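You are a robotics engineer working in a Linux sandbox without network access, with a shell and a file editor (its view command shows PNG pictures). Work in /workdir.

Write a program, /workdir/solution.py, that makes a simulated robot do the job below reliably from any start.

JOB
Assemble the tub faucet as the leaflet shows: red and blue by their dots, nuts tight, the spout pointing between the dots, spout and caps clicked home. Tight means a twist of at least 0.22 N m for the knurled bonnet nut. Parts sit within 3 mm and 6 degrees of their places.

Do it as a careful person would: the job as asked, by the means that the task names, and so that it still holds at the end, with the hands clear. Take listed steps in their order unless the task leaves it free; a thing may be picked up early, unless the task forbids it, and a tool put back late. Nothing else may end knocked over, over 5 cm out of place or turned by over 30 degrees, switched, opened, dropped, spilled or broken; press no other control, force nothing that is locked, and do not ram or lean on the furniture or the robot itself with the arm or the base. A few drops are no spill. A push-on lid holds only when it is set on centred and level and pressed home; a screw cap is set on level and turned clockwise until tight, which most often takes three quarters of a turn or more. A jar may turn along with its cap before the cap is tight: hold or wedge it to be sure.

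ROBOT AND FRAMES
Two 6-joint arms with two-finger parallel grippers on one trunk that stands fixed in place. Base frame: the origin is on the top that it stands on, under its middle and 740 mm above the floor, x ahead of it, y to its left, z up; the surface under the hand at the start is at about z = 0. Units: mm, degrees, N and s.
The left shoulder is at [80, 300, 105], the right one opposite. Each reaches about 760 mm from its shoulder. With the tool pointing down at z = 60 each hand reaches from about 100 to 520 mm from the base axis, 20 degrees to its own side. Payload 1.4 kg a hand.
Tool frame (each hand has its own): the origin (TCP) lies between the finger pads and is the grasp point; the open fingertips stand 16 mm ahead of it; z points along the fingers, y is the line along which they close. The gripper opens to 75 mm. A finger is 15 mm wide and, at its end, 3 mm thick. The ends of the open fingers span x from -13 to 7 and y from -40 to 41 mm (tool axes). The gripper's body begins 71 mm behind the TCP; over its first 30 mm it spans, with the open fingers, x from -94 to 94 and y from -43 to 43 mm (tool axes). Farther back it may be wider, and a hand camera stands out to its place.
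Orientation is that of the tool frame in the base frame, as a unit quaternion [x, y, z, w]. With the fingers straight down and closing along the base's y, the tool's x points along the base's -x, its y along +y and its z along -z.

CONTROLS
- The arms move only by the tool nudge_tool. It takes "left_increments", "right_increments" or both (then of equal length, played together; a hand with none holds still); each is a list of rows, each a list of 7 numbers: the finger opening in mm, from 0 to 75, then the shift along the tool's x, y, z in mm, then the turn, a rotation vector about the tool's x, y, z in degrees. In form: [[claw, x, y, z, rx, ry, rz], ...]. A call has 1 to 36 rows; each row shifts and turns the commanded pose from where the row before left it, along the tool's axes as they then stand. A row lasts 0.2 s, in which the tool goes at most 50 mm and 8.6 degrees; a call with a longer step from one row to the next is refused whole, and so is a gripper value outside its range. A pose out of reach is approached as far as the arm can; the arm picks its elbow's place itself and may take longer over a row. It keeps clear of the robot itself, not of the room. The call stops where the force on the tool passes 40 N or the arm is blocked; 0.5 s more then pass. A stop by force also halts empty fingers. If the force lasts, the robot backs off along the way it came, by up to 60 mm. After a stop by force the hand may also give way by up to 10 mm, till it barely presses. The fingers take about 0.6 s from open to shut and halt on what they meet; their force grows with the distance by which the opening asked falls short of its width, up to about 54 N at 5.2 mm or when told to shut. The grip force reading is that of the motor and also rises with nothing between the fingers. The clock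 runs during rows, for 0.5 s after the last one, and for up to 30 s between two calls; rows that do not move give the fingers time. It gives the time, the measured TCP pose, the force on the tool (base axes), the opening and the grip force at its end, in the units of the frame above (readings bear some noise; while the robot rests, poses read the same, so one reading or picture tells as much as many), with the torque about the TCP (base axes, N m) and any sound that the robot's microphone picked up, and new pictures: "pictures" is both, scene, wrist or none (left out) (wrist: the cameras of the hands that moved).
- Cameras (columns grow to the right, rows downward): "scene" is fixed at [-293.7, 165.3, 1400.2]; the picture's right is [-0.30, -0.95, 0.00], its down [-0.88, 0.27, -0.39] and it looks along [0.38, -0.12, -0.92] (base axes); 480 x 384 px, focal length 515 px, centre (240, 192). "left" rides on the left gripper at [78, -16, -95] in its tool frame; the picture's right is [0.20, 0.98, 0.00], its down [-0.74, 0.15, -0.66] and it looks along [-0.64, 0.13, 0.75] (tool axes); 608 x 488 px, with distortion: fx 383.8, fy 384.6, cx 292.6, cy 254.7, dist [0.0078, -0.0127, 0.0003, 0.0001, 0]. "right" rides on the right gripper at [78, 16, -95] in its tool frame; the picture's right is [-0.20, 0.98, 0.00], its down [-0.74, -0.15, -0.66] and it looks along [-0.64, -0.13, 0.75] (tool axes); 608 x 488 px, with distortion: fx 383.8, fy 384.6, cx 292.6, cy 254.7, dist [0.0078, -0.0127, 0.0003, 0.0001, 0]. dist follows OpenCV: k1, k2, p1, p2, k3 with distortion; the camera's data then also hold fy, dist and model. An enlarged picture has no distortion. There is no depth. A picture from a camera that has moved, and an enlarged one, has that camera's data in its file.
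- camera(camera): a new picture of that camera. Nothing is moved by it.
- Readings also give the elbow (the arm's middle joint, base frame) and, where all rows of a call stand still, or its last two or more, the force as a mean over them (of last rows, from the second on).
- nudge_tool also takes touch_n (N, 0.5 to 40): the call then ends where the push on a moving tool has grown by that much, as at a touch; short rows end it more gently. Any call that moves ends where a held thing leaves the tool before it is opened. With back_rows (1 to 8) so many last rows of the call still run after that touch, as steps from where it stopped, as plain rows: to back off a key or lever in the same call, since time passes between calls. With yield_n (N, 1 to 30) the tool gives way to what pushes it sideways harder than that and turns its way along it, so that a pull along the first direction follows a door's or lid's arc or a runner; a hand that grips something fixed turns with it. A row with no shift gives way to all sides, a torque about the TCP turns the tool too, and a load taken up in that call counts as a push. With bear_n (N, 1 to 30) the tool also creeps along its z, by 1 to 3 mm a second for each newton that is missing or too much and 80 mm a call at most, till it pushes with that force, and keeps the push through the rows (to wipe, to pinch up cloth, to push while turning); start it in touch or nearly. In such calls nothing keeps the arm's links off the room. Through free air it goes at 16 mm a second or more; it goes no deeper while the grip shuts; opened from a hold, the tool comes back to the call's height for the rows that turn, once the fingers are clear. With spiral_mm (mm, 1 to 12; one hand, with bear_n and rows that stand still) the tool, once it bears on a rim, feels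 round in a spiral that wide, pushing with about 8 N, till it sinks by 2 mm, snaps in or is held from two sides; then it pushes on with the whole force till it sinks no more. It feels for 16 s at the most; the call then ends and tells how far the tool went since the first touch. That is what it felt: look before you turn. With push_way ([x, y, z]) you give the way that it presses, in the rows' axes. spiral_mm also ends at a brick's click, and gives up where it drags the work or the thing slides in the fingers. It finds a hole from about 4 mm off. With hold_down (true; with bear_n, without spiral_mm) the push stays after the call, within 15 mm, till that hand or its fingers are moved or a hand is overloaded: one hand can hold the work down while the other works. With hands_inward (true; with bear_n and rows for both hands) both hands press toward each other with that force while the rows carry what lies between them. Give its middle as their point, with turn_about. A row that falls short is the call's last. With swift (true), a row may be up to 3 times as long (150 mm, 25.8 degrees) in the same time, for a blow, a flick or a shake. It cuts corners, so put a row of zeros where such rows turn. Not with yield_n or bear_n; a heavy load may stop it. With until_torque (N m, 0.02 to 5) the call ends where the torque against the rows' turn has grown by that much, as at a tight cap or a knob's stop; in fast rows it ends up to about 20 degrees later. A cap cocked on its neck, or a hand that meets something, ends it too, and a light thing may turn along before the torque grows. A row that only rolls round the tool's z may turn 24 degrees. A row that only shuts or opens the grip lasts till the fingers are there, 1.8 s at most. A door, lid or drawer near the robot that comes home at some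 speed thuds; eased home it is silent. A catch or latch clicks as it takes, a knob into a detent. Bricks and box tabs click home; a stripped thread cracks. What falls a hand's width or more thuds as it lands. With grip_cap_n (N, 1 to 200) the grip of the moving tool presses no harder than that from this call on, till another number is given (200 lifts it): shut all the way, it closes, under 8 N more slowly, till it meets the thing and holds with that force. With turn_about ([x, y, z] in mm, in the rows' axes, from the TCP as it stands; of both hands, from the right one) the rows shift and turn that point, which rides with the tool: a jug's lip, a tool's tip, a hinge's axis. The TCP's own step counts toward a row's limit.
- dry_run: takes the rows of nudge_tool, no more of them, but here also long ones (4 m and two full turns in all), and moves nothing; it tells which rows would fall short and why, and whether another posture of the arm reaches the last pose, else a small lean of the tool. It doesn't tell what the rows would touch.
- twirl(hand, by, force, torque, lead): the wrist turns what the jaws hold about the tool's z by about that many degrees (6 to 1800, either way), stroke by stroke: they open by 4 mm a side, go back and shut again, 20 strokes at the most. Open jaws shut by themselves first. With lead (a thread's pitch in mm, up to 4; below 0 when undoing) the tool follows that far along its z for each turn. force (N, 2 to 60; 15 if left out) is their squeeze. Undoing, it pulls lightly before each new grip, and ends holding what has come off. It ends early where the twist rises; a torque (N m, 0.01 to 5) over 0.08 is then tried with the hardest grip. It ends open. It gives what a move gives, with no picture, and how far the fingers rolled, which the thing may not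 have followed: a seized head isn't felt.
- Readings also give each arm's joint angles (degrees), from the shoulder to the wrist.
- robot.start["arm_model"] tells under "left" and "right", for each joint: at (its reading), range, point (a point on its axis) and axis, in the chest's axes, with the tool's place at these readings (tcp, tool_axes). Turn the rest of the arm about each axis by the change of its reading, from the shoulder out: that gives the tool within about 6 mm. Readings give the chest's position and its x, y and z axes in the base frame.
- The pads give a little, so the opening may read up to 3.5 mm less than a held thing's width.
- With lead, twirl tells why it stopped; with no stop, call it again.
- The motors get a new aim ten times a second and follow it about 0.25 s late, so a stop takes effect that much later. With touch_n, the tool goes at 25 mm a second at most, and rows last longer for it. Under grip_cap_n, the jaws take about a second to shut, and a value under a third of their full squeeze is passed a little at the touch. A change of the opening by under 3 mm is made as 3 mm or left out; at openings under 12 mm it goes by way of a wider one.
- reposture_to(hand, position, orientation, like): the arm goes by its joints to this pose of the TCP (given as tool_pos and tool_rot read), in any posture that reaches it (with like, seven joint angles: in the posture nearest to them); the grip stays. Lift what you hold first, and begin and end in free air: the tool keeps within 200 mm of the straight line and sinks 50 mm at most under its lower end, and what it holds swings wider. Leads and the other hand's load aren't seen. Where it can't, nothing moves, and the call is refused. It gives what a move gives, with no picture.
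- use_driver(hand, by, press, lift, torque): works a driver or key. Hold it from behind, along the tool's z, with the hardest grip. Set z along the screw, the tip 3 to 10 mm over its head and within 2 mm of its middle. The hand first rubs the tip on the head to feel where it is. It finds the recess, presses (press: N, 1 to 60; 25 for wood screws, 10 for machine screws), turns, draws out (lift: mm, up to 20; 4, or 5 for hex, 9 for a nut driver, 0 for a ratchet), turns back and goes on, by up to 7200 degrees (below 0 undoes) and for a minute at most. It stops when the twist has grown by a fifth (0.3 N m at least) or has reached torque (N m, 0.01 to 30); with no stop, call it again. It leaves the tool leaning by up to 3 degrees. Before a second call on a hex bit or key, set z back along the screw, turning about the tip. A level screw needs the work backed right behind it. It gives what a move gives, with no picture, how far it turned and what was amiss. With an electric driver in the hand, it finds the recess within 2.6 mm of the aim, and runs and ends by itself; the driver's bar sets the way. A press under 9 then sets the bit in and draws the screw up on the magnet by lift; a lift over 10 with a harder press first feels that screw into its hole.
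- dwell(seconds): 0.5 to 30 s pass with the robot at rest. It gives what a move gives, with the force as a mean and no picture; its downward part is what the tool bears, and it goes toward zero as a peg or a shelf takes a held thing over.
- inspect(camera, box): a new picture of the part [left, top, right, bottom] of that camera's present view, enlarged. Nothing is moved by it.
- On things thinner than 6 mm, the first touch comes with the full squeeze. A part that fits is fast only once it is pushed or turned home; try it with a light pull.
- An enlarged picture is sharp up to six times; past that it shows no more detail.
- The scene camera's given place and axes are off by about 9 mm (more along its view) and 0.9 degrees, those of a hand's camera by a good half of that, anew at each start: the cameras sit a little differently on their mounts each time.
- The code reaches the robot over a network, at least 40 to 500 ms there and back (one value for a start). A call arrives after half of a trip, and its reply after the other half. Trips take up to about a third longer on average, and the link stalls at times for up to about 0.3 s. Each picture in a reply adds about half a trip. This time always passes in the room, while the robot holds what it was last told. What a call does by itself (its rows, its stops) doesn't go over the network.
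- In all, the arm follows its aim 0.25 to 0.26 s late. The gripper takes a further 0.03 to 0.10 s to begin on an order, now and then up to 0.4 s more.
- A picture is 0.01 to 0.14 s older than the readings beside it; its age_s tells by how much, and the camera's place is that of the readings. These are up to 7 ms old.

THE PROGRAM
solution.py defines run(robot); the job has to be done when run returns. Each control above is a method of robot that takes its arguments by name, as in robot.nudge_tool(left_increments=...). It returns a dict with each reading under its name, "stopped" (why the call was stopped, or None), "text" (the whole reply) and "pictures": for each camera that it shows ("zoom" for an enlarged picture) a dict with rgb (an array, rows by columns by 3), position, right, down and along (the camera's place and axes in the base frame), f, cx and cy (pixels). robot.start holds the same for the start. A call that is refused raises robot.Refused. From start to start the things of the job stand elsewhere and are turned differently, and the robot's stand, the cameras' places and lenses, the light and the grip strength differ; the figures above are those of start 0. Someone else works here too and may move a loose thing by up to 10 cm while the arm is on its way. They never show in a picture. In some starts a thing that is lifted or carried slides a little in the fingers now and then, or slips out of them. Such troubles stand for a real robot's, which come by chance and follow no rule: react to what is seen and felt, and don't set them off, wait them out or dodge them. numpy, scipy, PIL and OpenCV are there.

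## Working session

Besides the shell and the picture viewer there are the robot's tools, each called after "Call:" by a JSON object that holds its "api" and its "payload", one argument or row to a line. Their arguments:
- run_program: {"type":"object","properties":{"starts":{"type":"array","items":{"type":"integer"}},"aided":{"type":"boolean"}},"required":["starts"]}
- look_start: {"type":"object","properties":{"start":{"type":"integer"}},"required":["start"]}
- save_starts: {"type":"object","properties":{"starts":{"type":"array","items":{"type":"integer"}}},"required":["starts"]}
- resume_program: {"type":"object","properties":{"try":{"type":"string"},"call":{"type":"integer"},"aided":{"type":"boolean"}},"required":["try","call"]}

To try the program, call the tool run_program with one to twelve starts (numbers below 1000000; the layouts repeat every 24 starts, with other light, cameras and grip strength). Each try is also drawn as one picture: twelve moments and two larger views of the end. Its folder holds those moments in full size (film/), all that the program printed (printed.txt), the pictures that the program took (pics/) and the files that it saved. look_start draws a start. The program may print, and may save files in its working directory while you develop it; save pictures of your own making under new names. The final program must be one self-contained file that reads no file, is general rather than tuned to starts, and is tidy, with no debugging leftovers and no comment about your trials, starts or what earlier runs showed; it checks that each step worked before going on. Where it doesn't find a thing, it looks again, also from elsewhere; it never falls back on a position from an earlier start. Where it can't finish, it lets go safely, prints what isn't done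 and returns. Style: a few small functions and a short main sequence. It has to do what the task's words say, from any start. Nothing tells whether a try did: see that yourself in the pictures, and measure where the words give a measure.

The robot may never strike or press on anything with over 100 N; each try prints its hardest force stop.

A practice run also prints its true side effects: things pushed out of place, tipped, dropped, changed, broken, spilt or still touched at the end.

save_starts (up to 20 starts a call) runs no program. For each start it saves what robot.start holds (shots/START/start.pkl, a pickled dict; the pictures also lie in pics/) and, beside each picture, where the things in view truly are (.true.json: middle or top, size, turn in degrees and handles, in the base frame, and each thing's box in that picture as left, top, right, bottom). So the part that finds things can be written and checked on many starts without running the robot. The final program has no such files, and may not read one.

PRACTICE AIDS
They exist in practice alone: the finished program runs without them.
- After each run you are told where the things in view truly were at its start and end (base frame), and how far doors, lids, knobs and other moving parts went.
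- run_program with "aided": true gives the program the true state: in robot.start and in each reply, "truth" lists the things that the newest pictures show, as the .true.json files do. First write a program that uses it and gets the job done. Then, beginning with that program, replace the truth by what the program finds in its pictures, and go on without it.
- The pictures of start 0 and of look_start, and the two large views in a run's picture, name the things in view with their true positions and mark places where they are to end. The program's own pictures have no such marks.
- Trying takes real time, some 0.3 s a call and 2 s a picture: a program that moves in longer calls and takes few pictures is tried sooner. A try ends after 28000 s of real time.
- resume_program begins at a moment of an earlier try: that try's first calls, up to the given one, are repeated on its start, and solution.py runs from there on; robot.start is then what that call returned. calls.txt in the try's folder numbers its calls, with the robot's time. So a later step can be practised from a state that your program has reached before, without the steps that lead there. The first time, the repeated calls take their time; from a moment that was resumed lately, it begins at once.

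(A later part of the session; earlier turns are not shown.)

```bash
cd /workdir && wc -l src/*.py dev.py && cat src/00_head.py src/10_kin.py src/20_arm.py
```

```text
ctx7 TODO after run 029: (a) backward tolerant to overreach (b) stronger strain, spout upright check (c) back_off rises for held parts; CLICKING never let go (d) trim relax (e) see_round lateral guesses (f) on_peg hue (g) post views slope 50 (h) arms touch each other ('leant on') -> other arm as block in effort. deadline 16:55
    13 src/00_head.py
    96 src/10_kin.py
   204 src/20_arm.py
   150 src/25_shapes.py
   105 src/30_survey.py
   194 src/35_find.py
   157 src/40_room.py
   144 src/45_plan.py
    97 src/50_moves.py
    96 src/60_hands.py
   133 src/65_search.py
   201 src/67_carry.py
   250 src/70_job.py
    58 src/80_main.py
   119 dev.py
  2017 total
"""Assembles the tub faucet in the leaflet's order."""
import contextlib
import itertools

import cv2
import numpy as np
from numpy.linalg import inv, norm
from scipy import ndimage
from scipy.optimize import linear_sum_assignment
from scipy.sparse.csgraph import dijkstra
from scipy.spatial.transform import Rotation

cv2.setNumThreads(1)
# ---------------------------------------------------------------- kinematics
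# Joint angles are in degrees and count the same way on both arms. A pose is a 4 x 4 matrix.

UP = np.array([0.0, 0.0, 1.0])
BASE = {"left": np.array([60.0, 300.0, 0.0]), "right": np.array([60.0, -300.0, 0.0])}
MIRROR = {"left": np.array([-1, 1, 1, 1, -1, -1]), "right": np.ones(6)}
LINKS = ((2, (20, 0, 105)), (1, (0, 0, 264)), (1, (-60, 0, 245)), (1, (0, 0, 74)), (0, (0, 0, 0)), (2, (44, 0, 166.3)))
LOWEST = np.array([-148.0, -88, 2, -88, -88, -118])
HIGHEST = np.array([148.0, 118, 175, 88, 88, 118])


def unit(v):
    return v / np.linalg.norm(v, axis=-1, keepdims=True)


def shift(v):
    v = np.asarray(v, float)
    pose = np.tile(np.eye(4), v.shape[:-1] + (1, 1))
    pose[..., :3, 3] = v
    return pose


def spin(axis, degrees):
    angle = np.radians(degrees)
    pose = np.tile(np.eye(4), np.shape(angle) + (1, 1))
    i, j = (axis + 1) % 3, (axis + 2) % 3
    pose[..., i, i] = pose[..., j, j] = np.cos(angle)
    pose[..., j, i] = np.sin(angle)
    pose[..., i, j] = -np.sin(angle)
    return pose


def twist(step):
    """The pose of a shift (mm) and a rotation vector (degrees)."""
    pose = shift(step[:3])
    pose[:3, :3] = Rotation.from_rotvec(step[3:], degrees=True).as_matrix()
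    return pose


def step_between(a, b):
    step = inv(a) @ b
    return np.concatenate([step[..., :3, 3], Rotation.from_matrix(step[..., :3, :3]).as_rotvec(degrees=True)], -1)


def apply(pose, points):
    return np.asarray(points, float) @ np.swapaxes(pose[..., :3, :3], -1, -2) + (
        pose[:3, 3] if pose.ndim == 2 else pose[..., None, :3, 3])


def chain(hand, q):
    """The frames at the six joints and at the TCP."""
    frames = [shift(BASE[hand]) + np.zeros(np.shape(q)[:-1] + (4, 4))]
    for k, (axis, link) in enumerate(LINKS):
        frames.append(frames[-1] @ spin(axis, q[..., k]) @ shift(link))
    return frames


def forward(hand, q):
    return chain(hand, q)[-1]


def jacobian(hand, q, point):
    """How a point on the hand shifts (mm) and the hand turns (radians) for each radian of each joint."""
    frames = chain(hand, q)
    axes = np.array([frame[:3, axis] for frame, (axis, _) in zip(frames, LINKS)])
    return np.vstack([np.cross(axes, point - np.array(frames)[:6, :3, 3]).T, axes.T])


def backward(hand, pose):
    """The joint angles that give a TCP pose; NaN beyond the arm's length."""
    wrist = (pose @ shift(-np.array(LINKS[5][1])))[..., :3, 3] - BASE[hand]
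    swing = np.degrees(np.arctan2(wrist[..., 1], wrist[..., 0]))
    turned = spin(2, -swing) @ pose
    slope = np.arctan2(turned[..., 0, 2], turned[..., 2, 2]) % (2 * np.pi)
    out = np.hypot(wrist[..., 0], wrist[..., 1]) - 20 - 74 * np.sin(slope)
    high = wrist[..., 2] - 105 - 74 * np.cos(slope)
    upper, fore = 264.0, np.hypot(60, 245)
    cosine = (out ** 2 + high ** 2 - upper ** 2 - fore ** 2) / (2 * upper * fore)
    bend = np.arccos(np.where(abs(cosine) <= 1, cosine, np.nan))
    shoulder = np.arctan2(out, high) - np.arctan2(fore * np.sin(bend), upper + fore * np.cos(bend))
    elbow = bend + np.arctan2(60, 245)
    rest = [shoulder, elbow, slope - shoulder - elbow, -np.arcsin(np.clip(turned[..., 1, 2], -1, 1)),
            np.arctan2(turned[..., 1, 0], turned[..., 1, 1])]
    return np.stack([swing] + [np.degrees(a) for a in rest], -1)


def slack(q):
    """Degrees left to the nearest joint limit; the elbow keeps further off its stretched posture."""
    room = np.minimum(q - LOWEST - [0, 0, 20, 0, 0, 0], HIGHEST - q).min(-1)
    return np.nan_to_num(room, nan=-99.0)


def picture_pose(picture):
    pose = shift(picture["position"])
    pose[:3, :3] = Rotation.from_matrix(np.array([picture[k] for k in ("right", "down", "along")]).T).as_matrix()
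    return pose
# ---------------------------------------------------------------- the arms

PLAY = np.array([0.165, 0.04, 0.03, 0.065, 0.07, 0.1])  # degrees by which a link trails its motor
FLEX = np.array([0.0, 0.05, 0.05, 0.3, 0.68, 0.45])  # degrees that a link gives for each N m
WEIGHTS = ((2, 14.4, (0, 0, -132)), (3, 9.6, (10, 0, -125)), (4, 8.5, (0, 0, -5)), (6, 8.8, (-39, 0, -76)))
FINGER = ((7, 0, 16), (7, 3, 16), (-3, 0, 16), (-3, 3, 16), (-45, 0, -30), (-45, 16, -30), (7, 0, -60), (7, 30, -55), (-45, 30, -55))
FIST = np.array([(-8, 0, -15, 30), (-50, 0, -62, 48), (-44, 0, -115, 42), (30, 0, -120, 22), (82, 0, -105, 34)], float)
MIDDLE = {"left": np.array([340.0, 285, 100]), "right": np.array([340.0, -285, 100])}
WORKSPACE = np.array(list(itertools.product((-80.0, 80), (-120, 120), (-50, 50))))
SPOKES = unit(np.array([way for way in itertools.product((-1.0, 0, 1), repeat=3) if any(way)]))
PER_CALL = 36


class Trouble(Exception):
    """A step did not work out."""


class Short(Trouble):
    """The arm has left out part of a move, so as to keep clear of the robot itself."""


def gravity_torque(hand, q, weights=WEIGHTS):
    frames, torque = chain(hand, q), np.zeros(np.shape(q))
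    for link, weight, place in weights:
        centre = (frames[link] @ shift(place))[..., :3, 3]
        for k in range(1, link):
            axis, lever = frames[k][..., :3, LINKS[k][0]], centre - frames[k][..., :3, 3]
            torque[..., k] -= weight / 1000 * (axis[..., 0] * lever[..., 1] - axis[..., 1] * lever[..., 0])
    return torque


class Arm:
    """One arm: its readings, its last aim, and how its hand and camera truly lie."""

    def __init__(self, robot, hand):
        self.robot, self.hand = robot, hand
        self.opening, self.held, self.other, self.barred = 75.0, None, None, []
        self.note(robot.start)
        self.aim = self.q
        self.given_mount = inv(forward(hand, self.q)) @ picture_pose(robot.start["pictures"][hand])
        self.adjust(np.zeros(17))

    def note(self, reply):
        self.reply = reply
        place = np.array(reply[self.hand + "_tool_pos"], float)
        pose = shift(place)
        pose[:3, :3] = Rotation.from_quat(reply[self.hand + "_tool_rot"]).as_matrix()
        q = (np.delete(reply[self.hand + "_joint angles"], 2) - [0, 0, 0, 0, 90, 0]) * MIRROR[self.hand]
        now = forward(self.hand, q)
        miss = np.r_[place - now[:3, 3], Rotation.from_matrix(pose[:3, :3] @ now[:3, :3].T).as_rotvec()]
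        trust = np.array([15.0, 15, 15, 1300, 1300, 1300])
        slopes = np.radians(jacobian(self.hand, q, place)) * trust[:, None]
        self.q = q + np.linalg.solve(slopes.T @ slopes + 30 ** 2 * np.eye(6), slopes.T @ (miss * trust))
        self.width, self.force = reply[self.hand + "_width"], norm(reply[self.hand + "_wrist_force"])
        self.torque = reply[self.hand + "_wrist_torque"][2]
        if self.held and self.held.kind in CLICKING and ("snap" in reply["text"] or "click" in reply["text"]):
            self.held.clicked = True

    def adjust(self, values):
        """Takes offsets of five joints, of the camera's mount and of the footing.

        The readings are set up to be right on the whole, which gives most of the footing."""
        self.offsets = np.r_[0, values[:5]]
        self.mount = shift(values[5:8]) @ self.given_mount @ twist(np.r_[0, 0, 0, values[8:11]])
        q = backward(self.hand, shift(MIDDLE[self.hand] + WORKSPACE) @ spin(1, 180))
        true = forward(self.hand, q + self.offsets + FLEX * gravity_torque(self.hand, q))[:, :3, 3]
        turn = Rotation.align_vectors(WORKSPACE, true - true.mean(0))[0].as_rotvec(degrees=True)
        self.footing = shift(MIDDLE[self.hand]) @ twist(values[11:] + np.r_[0, 0, 0, turn]) @ shift(-true.mean(0))

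    def bent(self, q):
        """The readings q of this moment, with the joints' play and the links' sag."""
        return q + FLEX * gravity_torque(self.hand, q) - PLAY * np.clip((self.aim - q) / 0.3, -1, 1)

    def pose_at(self, angles):
        return self.footing @ forward(self.hand, angles + self.offsets)

    def tcp(self):
        return self.pose_at(self.bent(self.q))

    def joints_for(self, pose):
        """The readings at which the TCP truly has this pose (or these poses)."""
        q = backward(self.hand, inv(self.footing) @ pose) - self.offsets
        return q - FLEX * gravity_torque(self.hand, q)

    def holds_spout(self):
        return self.held is not None and self.held.kind == "spout"

    def body(self):
        """Balls along the arm from its foot to its wrist, as rows of a place and a radius."""
        joints = [frame[:3, 3] for frame in chain(self.hand, self.q)[:5]]
        return np.insert(np.vstack([np.linspace(a, b, 8)[1:] for a, b in zip(joints, joints[1:])]), 3, 36.0, 1)

    def fist(self):
        """Balls round the hand."""
        return np.c_[apply(self.tcp(), FIST[:, :3]), FIST[:, 3]]

    def rows(self, path):
        poses = forward(self.hand, np.array([self.aim] + list(path)))
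        return [[float(self.opening)] + step.tolist() for step in step_between(poses[:-1], poses[1:])]

    def count(self, start, end, speed=1.0):
        """How many rows the way between two postures takes."""
        poses = forward(self.hand, np.linspace(start, end, 9))
        steps = step_between(poses[:-1], poses[1:])
        longest = max(norm(steps[:, :3], axis=1).max() / 48, norm(steps[:, 3:], axis=1).max() / 8.3)
        return max(1, int(np.ceil(8 * longest / speed)))

    def through(self, postures, speed=1.0):
        path, start = [], self.aim
        for end in postures:
            path += list(np.linspace(start, end, self.count(start, end, speed) + 1)[1:])
            start = end
        return path

    def reaches(self, start, pose, margin):
        """Asks whether the arm gets from one pose to another, and a margin beyond, without meeting the robot itself."""
        first, last, *beyond = self.joints_for(np.array([start, pose, *shift(np.vstack([np.eye(3), -np.eye(3)]) * margin) @ pose]))
        ends = [self.aim, np.r_[first[0], -10, 80, 75, 0, first[5]], first, last]
        path = np.vstack([np.linspace(a, b, 8)[1:] for a, b in zip(ends, ends[1:])] + [q for q in beyond if slack(q) > -15])
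        rows = self.rows(np.clip(path, LOWEST + 0.1, HIGHEST - 0.1))
        return "every row is in reach" in self.robot.dry_run(**{self.hand + "_increments": rows})["text"]

    def resync(self, q=None):
        """Gives the arm an absolute aim, so that later rows start from a known one."""
        q = self.q if q is None else q
        pose = forward(self.hand, q)
        self.note(self.robot.reposture_to(hand=self.hand, position=pose[:3, 3].tolist(),
                                          orientation=Rotation.from_matrix(pose[:3, :3]).as_quat().tolist()))
        self.aim = q

    def view(self, picture):
        """A picture of this hand's camera, with the place where the camera truly was."""
        q = backward(self.hand, picture_pose(picture) @ inv(self.given_mount))
        return View(picture, self, self.bent(q))


def play(paths, **options):
    """Plays equally long joint paths of one or both arms; returns the last reply."""
    length = len(next(iter(paths.values())))
    for first in range(0, length, PER_CALL):
        parts = {arm: np.clip(path[first:first + PER_CALL], LOWEST + 0.1, HIGHEST - 0.1) for arm, path in paths.items()}
        rows = {arm.hand + "_increments": arm.rows(part) for arm, part in parts.items()}
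        reply = next(iter(paths)).robot.nudge_tool(**rows, **(options if first + PER_CALL >= length else {}))
        for arm, part in parts.items():
            arm.note(reply)
            arm.aim = part[-1]
        if reply["stopped"] or "out of reach" in reply["text"]:
            for arm in parts:
                arm.barred += [] if reply["stopped"] else [arm.aim]
                arm.resync()
            raise Trouble(f"a move was stopped ({reply['stopped']})") if reply["stopped"] else Short("a move fell short")
    return reply


class View:
    """A picture without distortion, and its camera."""

    def __init__(self, picture, arm, bent):
        self.arm, self.bent = arm, bent
        self.lens = np.array([[picture["f"], 0, picture["cx"] - 0.5],
                              [0, picture.get("fy", picture["f"]), picture["cy"] - 0.5], [0, 0, 1]])
        self.rgb = np.ascontiguousarray(picture["rgb"], np.uint8)
        if "dist" in picture:
            self.rgb = cv2.undistort(self.rgb, self.lens, np.array(picture["dist"], float))
        self.width, self.load = arm.width, arm.held and apply(arm.held.hold, arm.held.shape[:, :3])
        self.body = np.vstack([(0, 0, 25, 42), arm.body(), arm.other.body(), arm.other.fist()])
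        self.place()

    def place(self):
        self.tcp = self.arm.pose_at(self.bent)
        self.pose = self.tcp @ self.arm.mount
        self.eye = self.pose[:3, 3]
        self.room = hand_mask(self)

    def project(self, points):
        seen = (np.asarray(points, float) - self.eye) @ self.pose[:3, :3] @ self.lens.T
        return seen[..., :2] / np.maximum(seen[..., 2:], 1.0)

    def rays(self, pixels):
        return unit(np.insert(np.asarray(pixels, float), 2, 1.0, -1) @ inv(self.lens).T @ self.pose[:3, :3].T)

    def on_level(self, pixels, z):
        rays = self.rays(pixels)
        return self.eye + rays * (z - self.eye[2]) / np.minimum(rays[..., 2:], -1e-3)

    def sample(self, pixels):
        return cv2.remap(self.rgb, np.asarray(pixels, np.float32), None, cv2.INTER_LINEAR).astype(np.float32)

    def shows(self, pixels):
        """True for pixels in the picture that the hand itself does not hide."""
        column, row = np.moveaxis(np.clip(pixels, 0, np.array(self.room.shape[::-1]) - 1).astype(int), -1, 0)
        return self.room[row, column]


def hand_mask(view, margin=5, loaded=True):
    """True for the pixels that are not hidden by the robot, nor by what its hand holds."""
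    mask = np.pad(np.ones(np.array(view.rgb.shape[:2]) - 2, np.uint8), 1)
    finger = np.array(FINGER) + [0, view.width / 2, 0]
    parts = [finger, finger * [1, -1, 1], list(itertools.product((-94, 7), (-50, 50), (-62, -80)))]
    hulls = [apply(view.tcp, corners) for corners in parts + ([view.load] if loaded and view.load is not None else [])]
    hulls += [ball[:3] + ball[3] * SPOKES for ball in view.body if (ball[:3] - view.eye) @ view.pose[:3, 2] > ball[3] + 10]
    for points in hulls:
        cv2.fillConvexPoly(mask, cv2.convexHull(view.project(points).round().astype(np.int32)), 0)
    return cv2.erode(mask, np.ones((2 * margin + 1,) * 2, np.uint8)) > 0
```

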